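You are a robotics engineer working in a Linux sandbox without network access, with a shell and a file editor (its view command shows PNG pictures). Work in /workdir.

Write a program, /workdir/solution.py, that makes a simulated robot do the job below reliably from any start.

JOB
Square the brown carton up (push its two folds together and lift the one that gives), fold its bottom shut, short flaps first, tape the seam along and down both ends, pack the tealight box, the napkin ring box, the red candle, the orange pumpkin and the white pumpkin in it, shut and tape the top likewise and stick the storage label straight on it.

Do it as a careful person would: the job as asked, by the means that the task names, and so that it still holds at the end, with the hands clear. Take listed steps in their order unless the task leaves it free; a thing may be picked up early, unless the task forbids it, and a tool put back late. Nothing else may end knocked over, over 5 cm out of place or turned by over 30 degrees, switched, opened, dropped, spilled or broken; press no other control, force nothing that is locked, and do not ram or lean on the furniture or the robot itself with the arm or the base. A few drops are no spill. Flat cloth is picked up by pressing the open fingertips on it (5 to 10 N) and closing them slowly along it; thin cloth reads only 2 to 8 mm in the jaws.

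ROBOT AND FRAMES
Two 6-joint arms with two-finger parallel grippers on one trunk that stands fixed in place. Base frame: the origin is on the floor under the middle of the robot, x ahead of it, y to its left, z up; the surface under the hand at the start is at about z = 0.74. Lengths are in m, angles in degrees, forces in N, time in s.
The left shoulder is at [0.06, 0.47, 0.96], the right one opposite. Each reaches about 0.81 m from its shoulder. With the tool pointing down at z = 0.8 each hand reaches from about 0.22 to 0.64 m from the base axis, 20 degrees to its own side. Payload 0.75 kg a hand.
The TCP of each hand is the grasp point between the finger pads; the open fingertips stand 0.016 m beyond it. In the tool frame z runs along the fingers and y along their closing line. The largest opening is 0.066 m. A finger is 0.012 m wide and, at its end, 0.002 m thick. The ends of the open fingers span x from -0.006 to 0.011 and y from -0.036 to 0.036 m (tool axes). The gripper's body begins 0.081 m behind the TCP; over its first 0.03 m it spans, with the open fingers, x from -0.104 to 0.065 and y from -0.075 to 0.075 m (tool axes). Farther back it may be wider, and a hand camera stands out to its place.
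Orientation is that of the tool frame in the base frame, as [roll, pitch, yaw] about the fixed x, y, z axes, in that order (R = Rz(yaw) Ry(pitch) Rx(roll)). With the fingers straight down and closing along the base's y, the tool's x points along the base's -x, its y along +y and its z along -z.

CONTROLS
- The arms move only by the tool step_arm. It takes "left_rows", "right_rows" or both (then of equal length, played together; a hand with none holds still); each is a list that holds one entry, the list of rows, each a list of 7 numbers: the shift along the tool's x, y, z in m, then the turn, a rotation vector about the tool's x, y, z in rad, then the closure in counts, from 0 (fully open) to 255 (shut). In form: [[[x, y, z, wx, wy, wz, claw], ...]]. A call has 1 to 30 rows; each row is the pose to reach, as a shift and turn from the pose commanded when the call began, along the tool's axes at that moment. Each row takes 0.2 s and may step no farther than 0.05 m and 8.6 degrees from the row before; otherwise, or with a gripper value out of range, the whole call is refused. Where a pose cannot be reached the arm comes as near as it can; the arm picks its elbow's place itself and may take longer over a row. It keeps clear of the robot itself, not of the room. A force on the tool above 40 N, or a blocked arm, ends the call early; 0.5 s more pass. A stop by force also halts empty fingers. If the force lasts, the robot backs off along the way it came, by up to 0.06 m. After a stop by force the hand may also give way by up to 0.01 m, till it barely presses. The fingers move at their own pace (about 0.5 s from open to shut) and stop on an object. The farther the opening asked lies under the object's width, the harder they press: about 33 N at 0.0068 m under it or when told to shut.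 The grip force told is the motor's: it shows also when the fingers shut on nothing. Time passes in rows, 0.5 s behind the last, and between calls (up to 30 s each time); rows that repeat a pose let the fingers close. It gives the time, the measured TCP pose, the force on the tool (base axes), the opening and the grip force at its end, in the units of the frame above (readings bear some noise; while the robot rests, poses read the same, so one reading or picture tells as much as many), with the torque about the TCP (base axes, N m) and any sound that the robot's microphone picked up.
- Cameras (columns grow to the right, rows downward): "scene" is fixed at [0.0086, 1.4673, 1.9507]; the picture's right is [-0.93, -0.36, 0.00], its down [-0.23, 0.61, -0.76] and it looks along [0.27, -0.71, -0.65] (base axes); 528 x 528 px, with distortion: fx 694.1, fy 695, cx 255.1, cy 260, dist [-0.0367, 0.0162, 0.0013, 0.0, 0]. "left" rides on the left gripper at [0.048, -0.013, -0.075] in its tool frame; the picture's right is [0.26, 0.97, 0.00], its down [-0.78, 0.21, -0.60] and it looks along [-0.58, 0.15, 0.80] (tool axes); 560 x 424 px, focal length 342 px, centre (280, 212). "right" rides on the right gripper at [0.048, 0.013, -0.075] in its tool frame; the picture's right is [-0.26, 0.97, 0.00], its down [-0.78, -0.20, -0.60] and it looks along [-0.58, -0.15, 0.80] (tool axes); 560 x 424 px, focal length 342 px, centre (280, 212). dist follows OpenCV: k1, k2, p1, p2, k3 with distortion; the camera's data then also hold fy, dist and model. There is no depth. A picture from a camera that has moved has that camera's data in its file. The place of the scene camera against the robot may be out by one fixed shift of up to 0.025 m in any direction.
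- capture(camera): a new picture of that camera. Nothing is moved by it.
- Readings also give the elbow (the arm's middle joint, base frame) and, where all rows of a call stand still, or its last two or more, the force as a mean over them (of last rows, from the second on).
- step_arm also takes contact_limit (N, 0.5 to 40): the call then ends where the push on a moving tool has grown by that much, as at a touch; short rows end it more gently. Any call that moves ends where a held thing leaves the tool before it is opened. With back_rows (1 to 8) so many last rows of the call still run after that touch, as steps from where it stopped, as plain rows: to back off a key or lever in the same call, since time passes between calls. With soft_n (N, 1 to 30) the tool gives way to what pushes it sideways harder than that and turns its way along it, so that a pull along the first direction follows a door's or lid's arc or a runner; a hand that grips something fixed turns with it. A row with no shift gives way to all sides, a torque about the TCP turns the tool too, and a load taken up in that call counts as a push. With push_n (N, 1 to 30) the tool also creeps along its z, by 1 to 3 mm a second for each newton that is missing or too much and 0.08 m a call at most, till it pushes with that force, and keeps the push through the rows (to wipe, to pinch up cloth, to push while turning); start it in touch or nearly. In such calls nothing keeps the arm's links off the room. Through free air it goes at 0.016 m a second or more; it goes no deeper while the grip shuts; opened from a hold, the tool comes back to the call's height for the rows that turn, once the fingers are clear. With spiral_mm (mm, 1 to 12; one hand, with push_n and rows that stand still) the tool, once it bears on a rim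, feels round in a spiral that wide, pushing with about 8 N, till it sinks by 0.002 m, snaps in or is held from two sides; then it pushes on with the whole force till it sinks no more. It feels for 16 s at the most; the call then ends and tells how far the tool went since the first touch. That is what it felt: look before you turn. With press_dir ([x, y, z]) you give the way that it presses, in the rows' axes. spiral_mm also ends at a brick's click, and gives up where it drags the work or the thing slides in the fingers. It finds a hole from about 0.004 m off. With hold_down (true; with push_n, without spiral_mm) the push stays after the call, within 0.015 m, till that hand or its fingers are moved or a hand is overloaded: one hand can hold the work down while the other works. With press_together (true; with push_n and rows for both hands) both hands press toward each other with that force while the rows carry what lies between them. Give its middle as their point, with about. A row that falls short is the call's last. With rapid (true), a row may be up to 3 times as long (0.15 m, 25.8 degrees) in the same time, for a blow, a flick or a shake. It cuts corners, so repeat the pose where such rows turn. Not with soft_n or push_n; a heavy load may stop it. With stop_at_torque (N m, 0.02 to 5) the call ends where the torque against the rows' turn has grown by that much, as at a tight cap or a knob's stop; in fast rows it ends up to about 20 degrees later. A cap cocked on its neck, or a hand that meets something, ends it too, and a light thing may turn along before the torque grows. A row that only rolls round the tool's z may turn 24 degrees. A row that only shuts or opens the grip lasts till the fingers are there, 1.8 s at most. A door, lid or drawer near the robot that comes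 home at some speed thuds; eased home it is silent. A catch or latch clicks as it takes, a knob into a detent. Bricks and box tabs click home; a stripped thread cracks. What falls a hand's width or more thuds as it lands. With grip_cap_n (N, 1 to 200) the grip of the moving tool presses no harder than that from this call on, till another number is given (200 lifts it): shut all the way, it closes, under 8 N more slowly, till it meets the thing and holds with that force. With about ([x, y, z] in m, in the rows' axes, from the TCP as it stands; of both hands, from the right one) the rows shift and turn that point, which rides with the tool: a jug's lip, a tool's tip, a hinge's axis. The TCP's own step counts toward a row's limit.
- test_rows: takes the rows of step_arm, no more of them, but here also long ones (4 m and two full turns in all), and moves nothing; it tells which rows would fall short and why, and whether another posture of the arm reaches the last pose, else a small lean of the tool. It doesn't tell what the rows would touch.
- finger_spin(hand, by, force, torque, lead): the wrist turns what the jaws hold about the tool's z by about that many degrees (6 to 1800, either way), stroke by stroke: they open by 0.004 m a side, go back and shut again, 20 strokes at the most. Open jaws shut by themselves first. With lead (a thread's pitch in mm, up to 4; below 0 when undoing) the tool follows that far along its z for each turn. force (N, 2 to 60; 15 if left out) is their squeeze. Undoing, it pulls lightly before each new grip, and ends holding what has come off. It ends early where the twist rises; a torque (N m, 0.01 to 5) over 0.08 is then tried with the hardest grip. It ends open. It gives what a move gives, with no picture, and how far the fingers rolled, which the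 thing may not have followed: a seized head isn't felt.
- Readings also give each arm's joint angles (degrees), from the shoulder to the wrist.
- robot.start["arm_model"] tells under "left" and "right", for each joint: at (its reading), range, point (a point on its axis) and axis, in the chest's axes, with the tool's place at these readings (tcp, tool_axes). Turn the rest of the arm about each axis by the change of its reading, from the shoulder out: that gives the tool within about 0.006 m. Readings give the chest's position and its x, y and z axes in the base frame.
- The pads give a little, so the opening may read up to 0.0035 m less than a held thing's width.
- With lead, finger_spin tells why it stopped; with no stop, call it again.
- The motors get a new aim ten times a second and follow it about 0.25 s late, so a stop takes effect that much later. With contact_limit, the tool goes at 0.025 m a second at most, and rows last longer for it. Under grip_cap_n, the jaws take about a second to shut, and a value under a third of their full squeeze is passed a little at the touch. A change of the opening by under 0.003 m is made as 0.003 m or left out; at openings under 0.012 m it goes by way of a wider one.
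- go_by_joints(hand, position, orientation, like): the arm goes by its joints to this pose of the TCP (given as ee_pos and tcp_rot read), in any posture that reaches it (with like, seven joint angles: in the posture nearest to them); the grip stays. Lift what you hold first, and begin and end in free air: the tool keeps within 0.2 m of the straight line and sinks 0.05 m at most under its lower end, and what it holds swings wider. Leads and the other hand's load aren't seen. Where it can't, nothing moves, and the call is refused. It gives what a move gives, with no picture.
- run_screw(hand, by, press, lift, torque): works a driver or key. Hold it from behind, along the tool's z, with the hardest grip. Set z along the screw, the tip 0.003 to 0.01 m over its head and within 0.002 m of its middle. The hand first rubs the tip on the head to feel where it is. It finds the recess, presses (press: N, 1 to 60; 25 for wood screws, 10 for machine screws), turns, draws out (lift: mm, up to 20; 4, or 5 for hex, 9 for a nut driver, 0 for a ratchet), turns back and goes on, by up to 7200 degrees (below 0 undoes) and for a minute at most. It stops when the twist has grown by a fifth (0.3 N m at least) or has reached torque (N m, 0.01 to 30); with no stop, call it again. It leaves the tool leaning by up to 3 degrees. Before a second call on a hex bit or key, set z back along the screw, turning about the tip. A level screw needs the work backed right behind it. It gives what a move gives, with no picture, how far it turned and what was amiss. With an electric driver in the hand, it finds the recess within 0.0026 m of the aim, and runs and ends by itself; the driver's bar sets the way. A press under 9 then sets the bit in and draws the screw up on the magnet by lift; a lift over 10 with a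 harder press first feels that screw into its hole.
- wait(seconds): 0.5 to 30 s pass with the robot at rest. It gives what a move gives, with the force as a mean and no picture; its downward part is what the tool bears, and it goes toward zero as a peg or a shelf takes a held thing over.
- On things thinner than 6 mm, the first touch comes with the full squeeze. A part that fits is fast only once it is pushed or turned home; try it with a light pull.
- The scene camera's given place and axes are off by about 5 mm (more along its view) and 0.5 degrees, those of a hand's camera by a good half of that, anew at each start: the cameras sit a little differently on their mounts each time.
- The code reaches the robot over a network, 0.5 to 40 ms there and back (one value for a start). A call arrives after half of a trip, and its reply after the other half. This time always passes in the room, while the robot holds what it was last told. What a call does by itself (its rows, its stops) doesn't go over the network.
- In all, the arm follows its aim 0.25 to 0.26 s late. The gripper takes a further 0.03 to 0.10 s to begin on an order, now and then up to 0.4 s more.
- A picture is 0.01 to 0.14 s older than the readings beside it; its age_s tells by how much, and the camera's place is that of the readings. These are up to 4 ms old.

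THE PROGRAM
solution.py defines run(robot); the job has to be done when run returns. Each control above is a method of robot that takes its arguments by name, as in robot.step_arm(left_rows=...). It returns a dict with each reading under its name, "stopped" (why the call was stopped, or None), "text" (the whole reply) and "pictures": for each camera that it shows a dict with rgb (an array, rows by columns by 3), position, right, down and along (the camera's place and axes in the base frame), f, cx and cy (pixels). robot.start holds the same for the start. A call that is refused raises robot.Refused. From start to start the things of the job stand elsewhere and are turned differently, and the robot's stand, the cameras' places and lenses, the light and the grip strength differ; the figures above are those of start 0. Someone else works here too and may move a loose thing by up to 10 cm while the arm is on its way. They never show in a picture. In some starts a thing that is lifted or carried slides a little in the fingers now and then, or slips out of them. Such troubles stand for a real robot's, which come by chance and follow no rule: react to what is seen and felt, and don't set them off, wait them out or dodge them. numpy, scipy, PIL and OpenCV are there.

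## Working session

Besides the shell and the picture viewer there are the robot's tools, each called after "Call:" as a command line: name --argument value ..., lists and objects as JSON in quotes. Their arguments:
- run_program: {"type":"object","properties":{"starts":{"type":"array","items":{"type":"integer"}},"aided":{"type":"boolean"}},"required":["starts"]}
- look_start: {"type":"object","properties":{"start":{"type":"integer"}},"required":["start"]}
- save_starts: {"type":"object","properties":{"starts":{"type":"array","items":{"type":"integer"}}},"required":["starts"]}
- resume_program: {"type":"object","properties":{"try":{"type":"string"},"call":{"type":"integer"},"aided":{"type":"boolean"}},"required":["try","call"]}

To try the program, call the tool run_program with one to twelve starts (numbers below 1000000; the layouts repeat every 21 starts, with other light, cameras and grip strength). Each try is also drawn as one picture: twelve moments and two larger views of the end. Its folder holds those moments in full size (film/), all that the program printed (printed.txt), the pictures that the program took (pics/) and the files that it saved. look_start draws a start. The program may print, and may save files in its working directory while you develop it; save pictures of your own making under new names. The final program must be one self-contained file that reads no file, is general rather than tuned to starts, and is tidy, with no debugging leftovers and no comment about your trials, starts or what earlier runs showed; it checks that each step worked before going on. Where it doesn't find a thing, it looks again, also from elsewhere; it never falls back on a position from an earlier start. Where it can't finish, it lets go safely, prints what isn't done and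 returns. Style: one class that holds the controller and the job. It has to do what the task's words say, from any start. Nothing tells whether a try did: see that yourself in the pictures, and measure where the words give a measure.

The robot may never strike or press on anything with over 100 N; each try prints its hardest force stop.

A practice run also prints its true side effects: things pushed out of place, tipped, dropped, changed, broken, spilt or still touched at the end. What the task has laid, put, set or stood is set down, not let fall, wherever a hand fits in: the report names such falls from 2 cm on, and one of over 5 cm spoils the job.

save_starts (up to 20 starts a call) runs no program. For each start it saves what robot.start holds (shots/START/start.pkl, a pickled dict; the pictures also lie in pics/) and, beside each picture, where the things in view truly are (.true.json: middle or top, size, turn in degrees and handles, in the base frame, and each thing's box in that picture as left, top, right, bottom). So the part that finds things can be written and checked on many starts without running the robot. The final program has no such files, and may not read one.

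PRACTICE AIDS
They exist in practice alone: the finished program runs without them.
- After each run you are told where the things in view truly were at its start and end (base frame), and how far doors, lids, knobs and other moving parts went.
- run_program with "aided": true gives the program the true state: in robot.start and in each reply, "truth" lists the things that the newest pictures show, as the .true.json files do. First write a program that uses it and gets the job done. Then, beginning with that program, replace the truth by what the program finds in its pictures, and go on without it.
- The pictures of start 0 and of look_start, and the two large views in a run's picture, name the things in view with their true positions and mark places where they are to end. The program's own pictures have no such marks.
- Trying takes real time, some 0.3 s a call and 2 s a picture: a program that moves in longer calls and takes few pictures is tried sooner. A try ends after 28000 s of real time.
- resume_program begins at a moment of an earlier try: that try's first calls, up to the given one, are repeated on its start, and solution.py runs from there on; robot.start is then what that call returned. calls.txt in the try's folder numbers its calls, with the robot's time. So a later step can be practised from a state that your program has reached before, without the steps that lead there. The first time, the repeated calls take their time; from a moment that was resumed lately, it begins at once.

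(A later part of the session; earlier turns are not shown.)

```bash
cd /workdir; cat src/30_see.py src/35_things.py src/60_pack.py
```

```text
    # ---------------------------------------------------------------- finding things

    @staticmethod
    def top_view(views, frame, half, step, layer=None):
        """What the views show on a frame's xy plane, averaged: rows along y, columns along x.

        It is their log colour, or else a layer, such as how much each pixel is of a kind of colour.
        """
        xs, ys = np.meshgrid(np.arange(-half[0], half[0] + step / 2, step), np.arange(-half[1], half[1] + step / 2, step))
        points = apply(frame, np.stack([xs, ys, np.zeros_like(xs)], -1))
        total, weights = 0, 1e-9
        for view in views:
            pixels, depth = project(view, points)
            pixels = np.clip(pixels, -9, 2000).astype(np.float32)
            inside = np.minimum(cv2.distanceTransform(np.pad(view.clear, 1).astype(np.uint8), cv2.DIST_L2, 3), 30)
            rays = points - view.frame[:3, 3]
            sharpness = np.abs(rays @ frame[:3, 2]) / np.linalg.norm(rays, axis=-1) ** 2
            weight = (cv2.remap(inside[1:-1, 1:-1], pixels, None, cv2.INTER_LINEAR) * (depth > 0) * sharpness ** 4)[..., None]
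            values = (layer(view) if layer else np.log(view.rgb + 6.0)).astype(np.float32)
            total = total + weight * np.atleast_3d(cv2.remap(values, pixels, None, cv2.INTER_LINEAR, borderMode=cv2.BORDER_REPLICATE))
            weights = weights + weight
        return (total / weights).astype(np.float32), points

    def balance_colours(self, views):
        """Note how each camera renders the table, against which all colours are judged."""
        for hand, arm in self.arms.items():
            above = self.top_view([view for view in views if view.hand == hand], pose([0.5, 0, TABLE]), (0.2, 0.5), 0.004)[0]
            arm.wood = np.median(above[above[..., 0] > 1], axis=0)

    def tint(self, view, *colours):
        """How surely each pixel has one of these colours."""
        if view.tints is None:
            red, green, blue = np.moveaxis(np.log(cv2.GaussianBlur(view.rgb + 6.0, (0, 0), 0.7)) - self.arms[view.hand].wood, -1, 0)
            fits = {}
            for name, samples in COLOURS.items():
                distance = [(red - green - r) ** 2 + (blue - green - b) ** 2 + (green - np.clip(green, dark, light)) ** 2
                            for r, b, dark, light in samples]
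                fits[name] = np.exp(-np.min(distance, axis=0) / 0.015) + 1e-30
            total = sum(fits.values())
            view.tints = {name: (fit / total).astype(np.float32) for name, fit in fits.items()}
        return sum(view.tints[colour] for colour in colours)

    def spot(self, name, views, near=None, within=0):
        """Roughly where a thing lies: where the view from above best matches its coloured parts."""
        parts = SHAPES[name]
        level = TABLE + REST_HEIGHT[name]
        frame, half = (pose([0.52, 0, level]), (0.4, 0.68)) if near is None else (pose([*near[:2, 3], level]), (within + 0.2,) * 2)
        step, size = 0.003, int(max(np.abs(points).max() for _, points in parts) / 0.003) + 16
        layers = {}
        for colours in {colours for colours, _ in parts}:
            layers[colours], places = self.top_view(views, frame, half, step, lambda view: self.tint(view, *colours))
        allowed = places[..., 0] > self.table_edge - 0.03
        for other, place in self.things.items():
            if other != name:
                middle = apply(place, SHAPES[other][-1][1].mean(0))
                allowed &= np.linalg.norm((places - middle)[..., :2], axis=-1) > (0.03 if other in ITEMS else 0.08)
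        if name in ITEMS:
            allowed &= np.linalg.norm(places - SHOULDER["left"], axis=-1) < 0.86
        if near is not None:
            allowed &= np.linalg.norm(places - frame[:3, 3], axis=-1) < within
        best = (-np.inf, None)
        for yaw in [0] if name in ROUND else range(-90, 270 if name == GUN else 90, 5):
            score = 0
            for colours, layer in layers.items():
                shape = np.zeros((2 * size + 1,) * 2, np.float32)
                for points in [points for wanted, points in parts if wanted == colours]:
                    outline = (points @ turn(Z, -yaw))[:, :2] / step + size
                    cv2.fillConvexPoly(shape, cv2.convexHull(np.round(outline).astype(np.int32)), 1)
                rim = cv2.dilate(shape, np.ones((17, 17))) - cv2.dilate(shape, np.ones((3, 3)))
                score = score + cv2.filter2D(layer, -1, shape / shape.sum() - (1 + (colours == ("white",))) * rim / rim.sum())
            score = np.where(allowed, score, -1)
            if score.max() > best[0]:
                best = (score.max(), pose(places[np.unravel_index(score.argmax(), score.shape)], turn(Z, yaw)))
        return best[1], best[0]

    def edge_profiles(self, view, pixels, normals, colours):
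        """How clearly an edge crosses each of the short lines that run through pixels along their normals."""
        lines = (pixels[:, None] + np.arange(-SEARCH, SEARCH + 1)[:, None] * normals[:, None]).astype(np.float32)

        def read(layer, aside=0):
            shift = (aside * normals[:, None, ::-1] * [1, -1]).astype(np.float32)
            return cv2.remap(layer.astype(np.float32), lines + shift, None, cv2.INTER_LINEAR)

        picture = np.log(cv2.GaussianBlur(view.rgb + 15.0, (0, 0), 0.8))
        slopes = np.array([np.gradient(read(picture, aside), axis=1) for aside in (-4, -2, 0, 2, 4)])
        slope = np.linalg.norm(slopes.mean(0), axis=-1)
        strength = np.tanh(np.maximum(slope - np.linalg.norm(slopes.std(0), axis=-1) - 0.006, 0) / 0.04)
        strength *= slope >= ndimage.maximum_filter1d(slope, 3)
        if colours:
            tint = read(self.tint(view, *colours))
            strength *= 0.3 + 0.7 * np.clip(np.roll(tint, 3, axis=1) - np.roll(tint, -3, axis=1), 0, 1)
        return strength, read(cv2.erode(np.pad(view.clear[1:-1, 1:-1], 1).astype(np.uint8), np.ones((9, 9)))) > 0.99

    def fit_edges(self, views, vertices, outlines, spread):
        """Values, expected within their spread of zero, that lay a model's edges on the edges in the views.

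        vertices(values) gives the model's points, outlines(view, values) its edges in a view.
        Also tells what share of the edges was found.
        """
        free = np.diag(spread)[np.array(spread) > 0]
        x = np.zeros(len(free))
        for scale in (1.0, 0.5, 0.2):
            moved = np.array([vertices((x + step) @ free) for step in np.vstack([0 * x, 0.01 * np.eye(len(x))])])
            found = []
            for view in views:
                for lines, shares, colours in outlines(view, x @ free):
                    start, way = moved[:, lines[:, 0]], moved[:, lines[:, 1]] - moved[:, lines[:, 0]]
                    pixels, depth = project(view, start + shares * way)
                    ahead = project(view, start[0] + (shares + 0.01) * way[0])[0]
                    normals = unit((ahead - pixels[0])[:, ::-1] * [1, -1] + 1e-9)
                    inside = (depth[0] > 0.05) & (np.abs(pixels[0] - view.centre) < view.centre).all(1)
                    if inside.any():
                        found.append((((pixels[1:] - pixels[0]) * normals).sum(-1).T[inside] / 0.01,
                                      *self.edge_profiles(view, pixels[0, inside], normals[inside], colours)))
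            if not found:
                return x @ free, 0.0
            slopes, strength, clear = map(np.vstack, zip(*found))
            rows, mean, scatter = np.arange(len(slopes)), 0 * x, np.eye(len(x)) * scale ** 2
            for blur in np.geomspace(1 + 5 * scale, 1.2, 9):
                reach = np.arange(-int(2.5 * blur), int(2.5 * blur) + 1)
                nearby = np.max([np.roll(strength, k, axis=1) * np.exp(-0.5 * (k / blur) ** 2) for k in reach], axis=0)
                nearby = np.where(clear, nearby, 0.3)
                nearby[:, [0, -1]] = 0
                trials = self.dice.multivariate_normal(mean, scatter, 700)
                at = np.clip(np.round(trials @ slopes.T).astype(int) + SEARCH, 0, 2 * SEARCH)
                best = np.argsort(((x + trials) ** 2).sum(1) * 0.002 - nearby[rows, at].mean(1))[:30]
                mean, scatter = trials[best].mean(0), 1.3 * np.cov(trials[best].T) + 0.05 * scatter
            x = x + mean
        seen = clear[rows, at[best[0]]]
        return x @ free, nearby[rows, at[best[0]]][seen].sum() / (seen.sum() + 5)

    def fit_thing(self, name, views, frame, spread=(0.006, 0.006, 0.0015, 0, 0, 0.08)):
        """Shift and turn a thing's frame till its outline fits the views; also tell how well it does."""
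        def placed(values):
            return frame @ small_motion(values[:3], values[3:] * (name not in ROUND))

        def vertices(values):
            return apply(placed(values), np.vstack([points for _, points in SHAPES[name]]))

        def outlines(view, values):
            first, points = 0, vertices(values)
            for colours, part in SHAPES[name]:
                pixels = project(view, points[first:first + len(part)])[0].astype(np.float32)
                ring = first + cv2.convexHull(pixels, returnPoints=False)[:, 0]
                first += len(part)
                yield *along_lines(points, np.column_stack([ring, np.roll(ring, -1)]), 0.004), colours

        values, quality = self.fit_edges(views, vertices, outlines, spread)
        return placed(values), quality

    def fit_carton(self, views, carton, shift=0.012, yaw=4, skew=3, flaps=5):
        """Adjust a state of the carton to the views, by about these amounts; also tell how well it fits."""
        def changed(values):
            skew, height = carton.skew + values[4], TOP if carton.lower.any() else CREASE[0] + FLAP
            if carton.frame[2, 2] < 0.5:
                height = lying_carton(np.eye(4), skew + 90).frame[2, 3]
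            frame = pose([*carton.frame[:2, 3], TABLE + height] + values[:3], turn(Z, values[3]) @ carton.frame[:3, :3])
            return carton_at(frame, skew, carton.upper + values[5:], carton.lower)

        def vertices(values):
            return np.vstack([apply(frame, corners(-half, half)) for frame, half in carton_solids(changed(values))])

        def outlines(view, values):
            points = vertices(values)
            lines, shares = along_lines(points, np.vstack([BLOCK_EDGES + k for k in range(0, len(points), 8)]), 0.012)
            spots = points[lines[:, 0]] * (1 - shares) + points[lines[:, 1]] * shares
            shown = ~hidden(view.frame[:3, 3], spots, carton_solids(changed(values)))
            yield lines[shown], shares[shown], None

        values, quality = self.fit_edges(views, vertices, outlines, [shift, shift, 0.003, yaw, skew, *np.ones(4) * flaps])
        return changed(values), quality

    def find_table_edge(self, views):
        """The x at which the table begins."""
        wood, places = self.top_view(views, pose([0.28, 0, TABLE]), (0.14, 0.55), 0.003, lambda view: self.tint(view, "wood"))
        share = wood[..., 0].mean(0)
        return places[0, np.cumsum(share - 0.55).argmin(), 0]

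    def spot_flat_carton(self, views):
        """Roughly the frame of the flat carton's lower long wall, by its outline and the slots between its flaps."""
        picture, places = self.top_view(views, pose([0.45, 0.0, TABLE + 0.012]), (0.38, 0.56), 0.002)
        picture = cv2.GaussianBlur(picture, (0, 0), 0.8)
        slopes = np.stack([cv2.Sobel(picture, -1, 1, 0), cv2.Sobel(picture, -1, 0, 1)], -1)
        xs, ys = np.meshgrid(*[np.arange(-0.29, 0.291, 0.002)] * 2)
        best = (-np.inf, None)
        for yaw in range(-40, 41):
            axes = turn(Z, yaw)[:2, :2]
            x, y = np.moveaxis(np.stack([xs, ys], -1) @ axes, -1, 0)
            x, y = np.abs(x), y - 0.085
            ends = (np.abs(x - 0.14) < 0.004) & (np.abs(y + 0.085) < 0.205)
            folds = (x < 0.14) & ((np.abs(np.abs(y + 0.085) - 0.205) < 0.004) | (np.abs(y + 0.05) < 0.006) & (x > 0.055))
            score = sum(cv2.filter2D(np.tanh(np.linalg.norm(slopes @ axis, axis=-1) / 0.4), -1, lines.astype(float))
                        for axis, lines in zip(axes.T, (ends, folds)))
            if score.max() > best[0]:
                place = places[np.unravel_index(score.argmax(), score.shape)]
                best = (score.max(), pose([*place[:2], TABLE], turn(Z, yaw)) @ pose([0, 0.085, 0]))
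        return best[1]

    # ---------------------------------------------------------------- taking things

    def resting(self, name, frame):
        """Where a thing comes to rest under a frame: on the table, or on the carton's floor."""
        frame = pose([*frame[:2, 3], TABLE + REST_HEIGHT[name]], aim(Z, frame[:3, 1]))
        return pose(FLOOR * self.inside(frame) * Z) @ frame

    def recognise(self, name, views, near=None, within=0.13):
        """Note where a thing lies, if the views show it clearly."""
        frame, match = self.spot(name, views, near, within)
        frame, quality = self.fit_thing(name, views, self.resting(name, frame))
        self.report_thing(name, frame, match, quality)
        if match > LEAST_MATCH.get(name, 0.4) and quality > 0.25:
            self.things[name] = frame
            return True
        return False

    def locate(self, hand, name):
        """Look for a thing where it was last seen, then from other sides, then all over the table."""
        last = self.things.get(name)
        views = []
        for where in ((0, 62, 0.3), (35, 55, 0.38), (-35, 55, 0.38)) if last is not None else ():
            views.append(self.view_of(hand, apply(last, SHAPES[name][-1][1].mean(0)), *where))
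            if self.recognise(name, views, last):
                return
        self.rest(OTHER[hand])
        views = [self.view_of(hand, np.array([x, -SIDE[hand] * y, TABLE]), 0, 62, 0.4)
                 for x, y in ((0.35, 0.45), (0.58, 0.42), (0.58, 0.15), (0.35, 0.15))]
        if not self.recognise(name, views):
            raise Unfinished(f"the {name} is not to be seen")

    def come_to(self, hand, name, approach):
        """Find a thing and approach it, again if it has moved meanwhile; gives the plan that approach() made."""
        for _ in range(3):
            self.locate(hand, name)
            plan = approach()
            self.settle(hand)
            frame, quality = self.fit_thing(name, [self.look(hand)], self.things[name])
            self.report_thing(name, frame, 0, quality)
            if quality > 0.25 and gap(frame, self.things[name])[0] < 0.008:
                return plan
        raise Unfinished(f"the {name} does not stay where it is seen")

    def grasp(self, hand, name, force):
        """Shut a hand on a thing."""
        arm, widths = self.arms[hand], HELD_WIDTH.get(name, ITEM_WIDTH)
        self.claw(6, force, **{hand: SHUT})
        self.say("grasp", name, arm.width, self.reply[f"{hand}_finger_force"])
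        if not widths[0] < arm.width < widths[1]:
            self.claw(**{hand: OPEN})
            raise Unfinished(f"the fingers miss the {name}")
        arm.holds, arm.grip = name, inverse(self.tool(hand)) @ self.things.pop(name)

    def release(self, hand, width=0.066):
        """Open a hand, and note where what it held now lies."""
        arm = self.arms[hand]
        self.things[arm.holds] = self.resting(arm.holds, self.tool(hand) @ arm.grip)
        arm.holds, arm.load, arm.point = None, None, TIP * Z
        self.claw(3, 200, **{hand: closure(width)})

    def set_down(self, hand):
        """Lay what a hand holds on a free part of the table."""
        arm = self.arms[hand]

        def lower(x, y, yaw):
            place = pose([x, -SIDE[hand] * y, TABLE + 0.023], turn(Z, yaw) @ turn(Y, 55 * (arm.holds == LABEL)))
            return [pose(height * Z) @ place @ inverse(arm.grip) for height in (0.1, 0.03 * (arm.holds == LABEL))]

        spots = itertools.product((0.45, 0.37, 0.53), (0.35, 0.45, 0.25, 0.15), range(0, 360, 45))
        path = self.begin(hand, lower, list(spots), self.room("table")).path
        self.move(0.06, **{hand: path[1]})
        self.release(hand)
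        self.move(**{hand: path[0]})

    # ---------------------------------------------------------------- packing

    @staticmethod
    def item_grip(pitch, yaw, tilt=0):
        """Tool pose about an item's middle: pitched about the jaws' line, and tilted along it."""
        side = turn(Z, yaw) @ turn(Y, tilt)
        return pose(side @ Z * (0.007 + abs(tilt) / 3000), side @ turn(X, -pitch) @ aim(-Z, X))

    def inside(self, frame):
        """Whether a thing lies within the carton's walls."""
        return (np.abs(apply(inverse(self.carton.frame), frame[:3, 3])) < (*HALF, CREASE[0])).all()

    def ways_in(self, name, grip):
        """The choices for lowering an item, held with a grip, into the carton.

        The hand leans across the carton, so that its rail stays in the middle while its fingers reach one of two rows.
        """
        points, half = apply(grip, SHAPES[name][0][1]), SHAPES[name][0][1].max(0)
        outline = [point * [1, 1, 0] for point in block_points(-half, half) if name not in ROUND or np.hypot(*point[:2]) < half[0] + 0.001]
        packed = self.contents()

        def held(row, pitch):
            return turn(Y, -23 * row) @ turn(X, -pitch) @ aim(-Z, X)

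        def lower(level, row, y, pitch):
            rotation = held(row, pitch)
            bottom = FLOOR + 0.002 + level - CREASE[0] - (points @ rotation.T)[:, 2].min()
            return [self.carton.frame @ pose([0.035 * row, along, z], turned) for along, z, turned in (
                (min(y, 0), 0.19, held(row, 35)), (y, 0.1, rotation), (y, bottom + 0.02, rotation), (y, bottom, rotation))]

        def choices(places):
            free = [(level, row, y) for level, row, y in places if clearance(
                apply(self.carton.frame @ pose([0.045 * row, y, level - 0.026], turn(Z, 90)), outline), packed) > -0.004]
            return "left", lower, [(*place, pitch) for place in free for pitch in (0, 10, 20, 25, 30, -6)
                                   if (held(place[1], pitch) @ grip[:3, 2])[2] > (0.86 if name in ROUND else 0.91)], packed + carton_solids(self.carton)[:8], 0.056

        usual = choices([(0, 1, y) for y in (0.06, 0.004, -0.054, -0.062)] if name in ROUND else [(0, -1, y) for y in (0.048, -0.05)])
        return usual if usual[2] else choices(itertools.product((0, 0.04), (-1, 1), np.arange(-0.07, 0.061, 0.01)))

    def ways_to_take(self, name):
        """The choices for taking an item squarely, with a grip that also fits into the carton."""
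        def take(*angles):
            grip = self.things[name] @ self.item_grip(*angles)
            return [grip @ pose(-0.06 * Z), grip, pose(0.06 * Z) @ grip]

        pitches = [pitch for pitch in (0, 10, 20, 30, 40) if self.can(*self.ways_in(name, inverse(self.item_grip(pitch, 90))))]
        if not pitches:
            raise Unfinished(f"no free place for the {name} is within reach")
        yaws = range(0, 360, 20) if name in ROUND else (90, -90)
        return "left", take, list(itertools.product(pitches, yaws)), self.room("table", name)

    def take_item(self, name, ways):
        """Grip an item in one of the ways that ways(name) gives, and tell the rest of that path."""
        self.arms["left"].claw, self.arms["left"].point = OPEN, TIP * Z
        path = self.come_to("left", name, lambda: self.begin(*ways(name))).path
        self.move(0.06, exact=True, left=path[1])
        self.grasp("left", name, 11)
        return path[2:]

    def ways_to_shift(self, name):
        """The choices for moving an item, with whatever grip reaches it, to a free spot near the left arm."""
        start, solids = self.things[name], self.room("table", name)
        spots = [np.array([x, y, start[2, 3]]) for x in np.arange(self.table_edge + 0.07, 0.64, 0.03) for y in np.arange(0.17, 0.55, 0.03)]
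        spots = [spot for spot in spots if np.linalg.norm(spot - SHOULDER["left"]) < 0.61 and clearance(spot[None], solids, 0.1) > 0.06]
        spots.sort(key=lambda spot: abs(np.linalg.norm(spot - start[:3, 3]) - 0.08))

        def shift(angles, spot=start[:3, 3], lift=0.002):
            grip = start @ self.item_grip(*angles)
            end = pose(spot - start[:3, 3]) @ grip
            return [grip @ pose(-0.06 * Z), grip, pose(lift * Z) @ grip, pose(lift * Z) @ end, end]

        grips = itertools.product((0, 20, 30, 40), range(0, 360, 10), (0,) if name in ROUND else (0, 12, -12, 22, -22))
        askew = {grip: np.hypot(grip[1] % 180 - 90, grip[2]) * (name not in ROUND) for grip in grips}
        angles = self.plan("left", shift, [(grip,) for grip in sorted(askew, key=askew.get) if askew[grip] < 38], solids).option
        return "left", shift, [(*angles, spot, lift) for lift in (0.002, 0.048) for spot in spots[:10]], solids

    def shift_item(self, name):
        self.move(0.08, exact=True, left=self.take_item(name, self.ways_to_shift))
        self.release("left")
        self.move(left=self.goal("left") @ pose(-0.06 * Z))

    def clear_way(self):
        """Bring items aside that the standing carton would cut off from the left hand."""
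        if self.arms["left"].holds:
            self.set_down("left")
        for name in ITEMS:
            way = np.linspace(SHOULDER["left"][:2], self.things[name][:2, 3])
            if np.linalg.norm(way - WORK_PLACE, axis=1).min() < 0.16:
                self.shift_item(name)

    def look_inside(self, name, near, within):
        """Look down into the open carton, bring its place up to date and tell whether an item shows in it, if only in the shade."""
        view = self.view_of("left", apply(self.carton.frame, -0.04 * Z), 0, 80, 0.36)
        carton, quality = self.fit_carton([view], self.carton, 0.005, 2, 0, 2)
        self.report_carton(carton, quality, [view])
        if quality < FAIR_FIT or gap(carton.frame, self.carton.frame)[0] > 0.004:
            self.see_carton(("left", "left"), skew=0)
        return any(self.recognise(name, [picture], near, within) and self.inside(self.things[name])
                   for picture in (view, altered(view, rgb=view.rgb * 2.2, tints=None)))

    def pack(self, name):
        """Take an item from the table and set it down in a free place in the carton."""
        arm = self.arms["left"]
        if arm.holds and (self.troubles > 1 or not self.can(*self.ways_in(name, arm.grip))):
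            self.set_down("left")
        if not arm.holds:
            if self.troubles and self.look_inside(name, self.carton.frame, 0.14):
                return self.note_packed(name)
            self.arrange("packing")
            self.rest("right")
            if not self.can(*self.ways_to_take(name)):
                self.shift_item(name)
            self.move(0.08, left=self.take_item(name, self.ways_to_take))
        plan = self.begin(*self.ways_in(name, arm.grip))
        path, row = plan.path, plan.option[1]
        self.check_carton("left")
        for tool in path[1:]:
            self.move(0.07, 30, exact=tool is not path[-1], left=tool)
            self.st("in", "l")
        if arm.width < ITEM_WIDTH[0]:
            raise Unfinished(f"the {name} is no longer in the hand")
        self.release("left", min(arm.width + 0.013, 0.064))
        self.things[name] = pose(0.008 * row * self.carton.frame[:3, 0]) @ self.things[name]
        self.move(0.08, 30, left=path[-2::-1])
        self.look_inside(name, self.things[name], 0.025)
        self.note_packed(name)

    def note_packed(self, name):
        self.packed[name] = inverse(self.carton.frame) @ self.things.pop(name)
```

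```bash
cd /workdir; cat src/50_tape.py; sed -n 135,160p src/10_ctrl.py
```

```text
    # ---------------------------------------------------------------- taping

    @staticmethod
    def gun_lift(place, grip, last, swivel, first):
        """Tool poses that take the gun off the table, rolled on edge first so that its weight cannot twist it in the pads."""
        edge = pose([ROLLER[0], -0.04, -0.029])
        rolled = [place @ edge @ pose(rotation=turn(Z, yaw) @ turn(X, roll)) @ inverse(edge) @ grip
                  for yaw, roll in np.linspace((0, first), (swivel, last), 4)]
        return [*rolled, pose(0.16 * Z) @ rolled[-1]]

    def at_roller(self, y, z, lean=0, pitch=0):
        """Pose of the right hand from which the gun hangs with its roller at a place in the plane of the seam."""
        rotation = turn(Y, pitch) @ turn(X, -lean) @ np.column_stack([-Z, -Y, -X])
        return self.carton.frame @ at_tip([0, y, z], rotation, ROLLER) @ inverse(self.arms["right"].grip)

    def hang_gun(self, grip):
        """Note how the gun sits in the right hand."""
        arm = self.arms["right"]
        arm.grip, arm.load, arm.point = grip, (GUN_MASS, apply(grip, GUN_MIDDLE)), apply(grip, ROLLER)

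    def fetch_gun(self):
        """Take the gun by its handle, with the fingers slid right up to the roll, where its weight twists it least."""
        arm = self.arms["right"]

        def lift(*turns):
            return self.gun_lift(place, GUN_GRIP, *turns)[1:]

        def take(last, swivel, first):
            grip = self.things[GUN] @ pose(rotation=turn(X, first)) @ GUN_GRIP
            short, beyond = (pose(far * self.things[GUN][:3, 0]) @ grip for far in (-0.011, 0.007))
            return [short @ pose(-0.07 * Z), short, beyond, *self.gun_lift(self.things[GUN], GUN_GRIP, last, swivel, first)[1:]]

        arm.claw, arm.point = OPEN, TIP * Z
        plan = self.come_to("right", GUN, lambda: self.begin("right", take, GUN_TURNS, self.room(GUN)))
        self.move(0.06, exact=True, right=plan.path[1])
        self.claw(3, 200, right=closure(0.027))
        self.move(0.03, right=plan.path[2])
        place = self.things[GUN]
        if self.gun_place is None:
            self.gun_place = place
        self.grasp("right", GUN, 200)
        self.gun_out = True
        self.hang_gun(inverse(GUN_GRIP))
        turns = [turns for turns in GUN_TURNS if turns[2] == plan.option[2]]
        self.move(0.06, 30, right=self.plan("right", lift, turns, self.room("table"), arm.width, onward=True).path)
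        self.report_gun()

    def return_gun(self):
        """Lay the gun where it was first taken from."""
        arm = self.arms["right"]

        def lay(*turns):
            down = self.gun_lift(pose(0.001 * Z) @ self.gun_place, inverse(arm.grip), *turns)[::-1]
            back = pose(-0.008 * self.gun_place[:3, 0]) @ down[-1]
            return [*down, back, back @ pose(-0.07 * Z)]

        path = self.begin("right", lay, GUN_TURNS, self.room("table"), arm.width).path
        self.move(0.08, exact=True, right=blend(*path[:2], 0.9))
        self.report_gun()
        self.move(0.04, 30, right=path[1:-2])
        self.release("right", 0.03)
        self.move(0.05, right=path[-2])
        arm.claw = OPEN
        self.move(right=path[-1])
        self.locate("right", GUN)
        self.say("gun back", gap(self.things[GUN] @ pose(GUN_MIDDLE), self.gun_place @ pose(GUN_MIDDLE)))
        if np.greater(gap(self.things[GUN] @ pose(GUN_MIDDLE), self.gun_place @ pose(GUN_MIDDLE)), (0.025, 15)).any():
            raise Unfinished("the tape gun is not back in its place")
        self.gun_out = False

    def measure_gun(self):
        """Show the gun to the left camera, to learn just how it hangs in the right hand; tell whether it hangs well."""
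        self.rest("right")
        tool, grip = self.tool("right"), self.arms["right"].grip
        views = [self.view_of("left", apply(tool @ grip, 0.1 * X), bearing, 15, 0.33) for bearing in (-25, 15)]
        fits = []
        for twist in (0, 12, -12, 24, 36, 48, 60):
            fits.append(self.fit_thing(GUN, views, tool @ pose(rotation=turn(Y, -twist)) @ grip, (0.006, 0.002, 0.005, 0.03, 0.07, 0.02)))
            frame, quality = max(fits, key=lambda fit: fit[1])
            if quality > GOOD_FIT:
                break
        self.report_gun(frame, quality, views)
        if quality > 0.15:
            self.hang_gun(inverse(self.tool("right")) @ frame)
        return quality > 0.25 and np.less(gap(frame @ GUN_GRIP, tool), (0.015, 10)).all()

    def ready_gun(self):
        """Have the gun hang well in the right hand, putting it down and taking it anew if it does not."""
        for _ in range(3):
            if not self.arms["right"].holds:
                self.fetch_gun()
            if self.measure_gun():
                return
            self.return_gun()
        raise Unfinished("the tape gun does not hang as it should")

    def tape_seam(self):
        """Lay the tape up one end, along the seam and down the other end, while the left hand holds the flaps shut.

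        At the ends the gun lies as flat as there is room for, since a press across it would pry it from the pads.
        """
        flaps = (5, 1, 5, 1) if self.bare[3:-3].any() else 0
        if self.troubles:
            self.see_carton(("left", "left"), skew=0.5, flaps=flaps)
        self.arrange("taping")
        self.ready_gun()
        self.see_carton(("left", "left"), skew=0.5, flaps=flaps)
        box = self.carton.frame
        over, beside = TOP + ROLLER_RADIUS + 0.01, END + ROLLER_RADIUS

        def up(flattest):
            leans = -np.minimum(np.interp(box[2, 3] + END_SPOTS - TABLE, [0.072, 0.095], [64, 76]), flattest)
            return [self.at_roller(-beside - 0.04, 0.06, leans[0]), self.at_roller(-beside - 0.012, END_SPOTS[0], leans[0]),
                    *[self.at_roller(-beside, z, lean) for z, lean in zip(END_SPOTS, leans)],
                    self.at_roller(-beside - 0.012, over, leans[-1]), self.at_roller(-beside, over)]

        def roll(high, fall, pitch):
            return [*first, self.at_roller(0, over - 0.01), self.at_roller(SEAM[1], over), self.at_roller(beside + 0.015, over, 25),
                    self.at_roller(beside + 0.012, TOP, high, pitch),
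                    self.at_roller(beside, 0.043, high - fall / 5, pitch), self.at_roller(beside, 0.01, high - fall, pitch)]

        def bear(x, y, bearing, lean):
            return [box @ at_tip([x, y, TOP + z], turn(Z, bearing) @ turn(Y, lean) @ aim(-Z, -Y)) for z in (0.072 if x == 0 else 0.03, 0.005)]

        def straddle(lean):
            return [*bear(0, 0.06, 90, lean), bear(0.06, 0.05, 30, 55)[0]]

        def hold(path):
            self.move(exact=True, left=path[0])
            self.move(0.03, left=path[1])
            self.press(left=-10 * Z)
            self.st("hold")
            if abs(self.tip("left")[2] - box[2, 3] - TOP - 0.004) > 0.008:
                raise Unfinished("the flaps do not close under the left hand")

        solids = self.room("carton", "table")
        first = self.plan("right", up, [(76,), (65,), (45,), (0,)], solids, 0.022).path
        path = self.begin("right", roll, list(itertools.product((80, 76, 70, 62, 54, 46), (0, 5, 10, 15, 20), (0, 15))), solids, 0.022).path
        self.arms["left"].claw, self.arms["left"].point = OPEN, TIP * Z
        astride = self.begin("left", straddle, [(40,), (30,), (50,)]).path
        self.check_carton("left")
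        hold(astride)
        if self.bare[:4].any():
            self.move(0.06, exact=True, right=path[1])
            self.tape_end(path[2:5], box[:3, 1], 5)
        self.move(0.05, 30, right=path[5:7])
        self.lay_tape(SEAM[0], -0.01)
        swept = sum([self.arm_solids("right", q) for q in self.follow("right", self.arms["right"].goal, path[7:])[::3]], [])
        self.move(0.06, pushes={"left": 0 * Z}, left=self.shifted("left", 0.025 * Z))
        self.arms["left"].claw = closure(0.03)
        hold(self.plan("left", bear, list(itertools.product([0.06], (0.05, 0.08), (45, 30, 15), (50, 60))), swept, 0.03, onward=True).path)
        self.lay_tape(-0.01, SEAM[1])
        self.move(0.05, pushes={"right": 0 * Z}, right=[path[8]] * 2)
        if self.bare[-4:].any():
            self.move(0.05, 30, right=path[9:11])
            self.tape_end(path[11:], -box[:3, 1], 3.5)
            clear = [self.shifted("right", far * box[:3, 1]) for far in (0, 0.004, 0.008, 0.012)]
            self.move(0.04, right=[tool for tool in clear if self.postures("right", tool, 0.01)])
        self.move(0.06, pushes={"left": 0 * Z}, left=self.shifted("left", 0.05 * Z))
        self.arms["left"].claw, self.carton.upper[:], self.taped = OPEN, 90, True
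        self.st("off", "")
        self.draw_in_gun()
        self.report_gun()

    def tape_shade(self, view, spot, facing):
        """How much yellower than the card beside it a spot of the seam shows in a view; not a number where it does not show."""
        box, shades = self.carton.frame, []
        for across in ((-0.015, -0.008, 0.008, 0.015), (-0.05, -0.038, 0.038, 0.05)):
            points = apply(box, [spot + x * X + far * np.cross(X, facing) for x in across for far in (-0.003, 0, 0.003)])
            pixels = project(view, points)[0].T[::-1]
            shown = ndimage.map_coordinates(view.clear, pixels, order=0) & (unit(view.frame[:3, 3] - points) @ box[:3, :3] @ facing > 0.3)
            green, blue = (ndimage.map_coordinates(view.rgb[..., k] + 6.0, pixels[:, shown], order=1) for k in (1, 2))
            shades.append(np.median(np.log(green / blue)) if shown.sum() > 3 else np.nan)
        return shades[0] - shades[1]

    def bare_spots(self):
        """Look along the seam and at both ends; tell for each spot of the tape's way whether it is bare."""
        views = self.see_carton(skew=0.5, flaps=(3, 0, 3, 0))
        for bearings in ((0, 55), (30, 30)):
            for hand, bearing in zip(HANDS, bearings):
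                views.append(self.view_of(hand, apply(self.carton.frame, [0, -SIDE[hand] * END, 0.04]), bearing, 42, 0.27))
            shades = np.array([[self.tape_shade(view, *spot) for spot in TAPE_SPOTS] for view in views])
            for row in shades: self.say("tape", " ".join("  ." if np.isnan(x) else "%3d" % (100 * x) for x in row))
            covered = (shades > 0.15).any(0)
            if covered.all():
                break
        return ~covered

    def check_tape(self):
        """See that the flaps stay shut and that the tape runs along the seam and down both ends."""
        self.bare, self.taped = self.bare_spots(), False
        if self.carton.upper.min() < 76 or self.bare[1:-1].any() or (self.bare.any() and self.troubles < 2):
            raise Unfinished("the tape does not cover the seam and both ends")
        self.bare[:] = True

    def draw_in_gun(self):
        """Tuck the gun in with wrist and elbow, where there is room for that, so that the shoulder can raise it."""
        arm = self.arms["right"]
        if not self.stalls("right", arm.goal):
            return
        self.rest("left")
        bearing, reach, _, *wrist = np.degrees(arm.goal)

        def tucked(bearing, reach, bend):
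            return np.radians([bearing, reach, bend, 85, -102, np.clip(reach + bend - 258, -168, -120)])

        def strain(choice):
            q = tucked(choice[0], reach, choice[1])
            return (max(weight_torques("right", q, arm.load)[1], MOST_LIFT - 0.3) + (abs(choice[0] - bearing) + choice[1]) / 1000
                    + 50 * max(0, 0.02 - self.margin("right", q, self.room(), arm.width)))

        free, bend = min(itertools.product(np.linspace(bearing, 0, 10), range(20, 90, 4)), key=strain)
        self.say("tuck", bearing, reach, free, bend, strain((free, bend)))
        self.swing(right=[np.radians([bearing, reach, 20, *wrist]), tucked(bearing, reach, 20), tucked(free, reach, 20),
                          tucked(free, reach, bend), tucked(free, 15, bend + 45)])

    def tape_end(self, stations, inward, hardest):
        """Press the tape onto an end wall spot by spot, harder and harder till it is heard to take or the jaws give."""
        arm = self.arms["right"]
        for tool in stations:
            self.heard, width = "", arm.width
            self.move(0.04, 30, right=pose(-self.roller_miss(0.03)[2] * Z) @ tool)
            for force in np.arange(2.0, hardest + 0.1, 0.5):
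                if "rip" in self.heard or arm.width > width + 0.001:
                    break
                self.press(right=force * inward)
                self.report_gun(tag=force)
            self.press(right=0 * inward)

    def roller_miss(self, most):
        """How far the roller is from where it is meant to be, in the carton's axes."""
        miss = (self.tip("right") - apply(self.goal("right"), self.arms["right"].point)) @ self.carton.frame[:3, :3]
        if np.linalg.norm(miss) > most:
            raise Unfinished("the roller runs off its way")
        return miss

    def set_roller(self, y):
        """Set the roller lightly on the seam; the touch teaches just how low it hangs in the hand."""
        arm = self.arms["right"]
        if arm.push.any():
            self.move(0.05, pushes={"right": 0 * Z}, right=[self.shifted("right", 0.008 * Z)] * 2)
        self.move(0.05, exact=True, right=self.at_roller(y, TOP + ROLLER_RADIUS + 0.01))
        self.move(0.02, pushes={"right": -3.7 * Z}, right=[self.at_roller(y, TOP + ROLLER_RADIUS)] * 3)
        self.report_gun(tag="set")
        tool = self.tool("right")
        self.hang_gun(inverse(tool) @ pose(-(0.001 + self.roller_miss(0.02)[2]) * Z) @ tool @ arm.grip)

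    def lay_tape(self, start, end):
        """Roll the tape on along a stretch of the seam, and again harder unless it was heard coming off the roll all the way."""
        for harder in (1, 1.25):
            self.heard = ""
            if harder > 1 or not self.arms["right"].push.any():
                self.set_roller(start)
            if self.roll_along(start, end, harder * TOP_PRESS) < 0.045 or not self.bare[3:-3].any():
                return
        raise Unfinished("no tape comes off the roll")

    def roll_along(self, start, end, press):
        """Roll along the seam, pulling as hard as the roller drags; gives the longest stretch without a sound of tape."""
        rips, pull = [start], 0.5
        for y in [*np.arange(start, end, 0.006), *[end] * 3]:
            self.move(0.04, pushes={"right": self.carton.frame[:3, :3] @ [0, pull, -press]},
                      right=[self.at_roller(y, TOP + ROLLER_RADIUS)] * 2)
            if abs(y) > 0.1: self.report_gun(tag=round(pull, 1))
            ahead = self.roller_miss(0.025)[1]
            pull = np.clip(pull - 100 * ahead, 0, 2)
            if "rip" in self.heard:
                rips.append(y + ahead)
            self.heard = ""
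            if y + ahead > end - 0.0015 or rips[-1] > SEAM[1] - 0.015:
                break
        self.say("rips", (np.sort(rips) * 1e3).round())
        return np.diff([*rips, end]).max()
DROOP = 12
ROUND = ("red candle", "orange pumpkin", "white pumpkin")
ROLLER, ROLLER_RADIUS = np.array([0.2405, -0.035, 0.0]), 0.012
GUN_GRIP = pose([0.0655, 0, 0.012], aim(-Z, -Y))
GUN_MASS, GUN_MIDDLE = 0.5, (0.128, 0.01, 0)
GUN_TURNS = list(itertools.product((68, 60), (0, -15, -30, 15, -45, 35, -70, 60, -100), (0, 3, 5, 7, 9, 11)))

# Taping: the roller's run along the seam and its press there, its heights on an end wall, and the spots to be covered.
SEAM, TOP_PRESS = (-0.1, 0.114), 7.0
END_SPOTS = np.array([0.014, 0.033, 0.052])
TAPE_SPOTS = [*[(np.array([0, -END, z]), -Y) for z in (0.008, 0.028, 0.048)],
              *[(np.array([0, y, TOP]), Z) for y in np.linspace(-0.109, 0.109, 12)],
              *[(np.array([0, END, z]), Y) for z in (0.048, 0.028, 0.008)]]

# Between which openings the jaws hold a thing.
HELD_WIDTH, ITEM_WIDTH = {GUN: (0.017, 0.027), LABEL: (-0.002, 0.004)}, (0.034, 0.06)

# How well a thing's colours have to match its shape, at the least.
LEAST_MATCH = {GUN: 0.9, LABEL: 0.15, "white pumpkin": 0.25}


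def thing_solids(name, frame):
    """Solids round a loose thing."""
    solids = []
    for _, points in SHAPES[name]:
        middle, half = block(frame, points.min(0), points.max(0))
```

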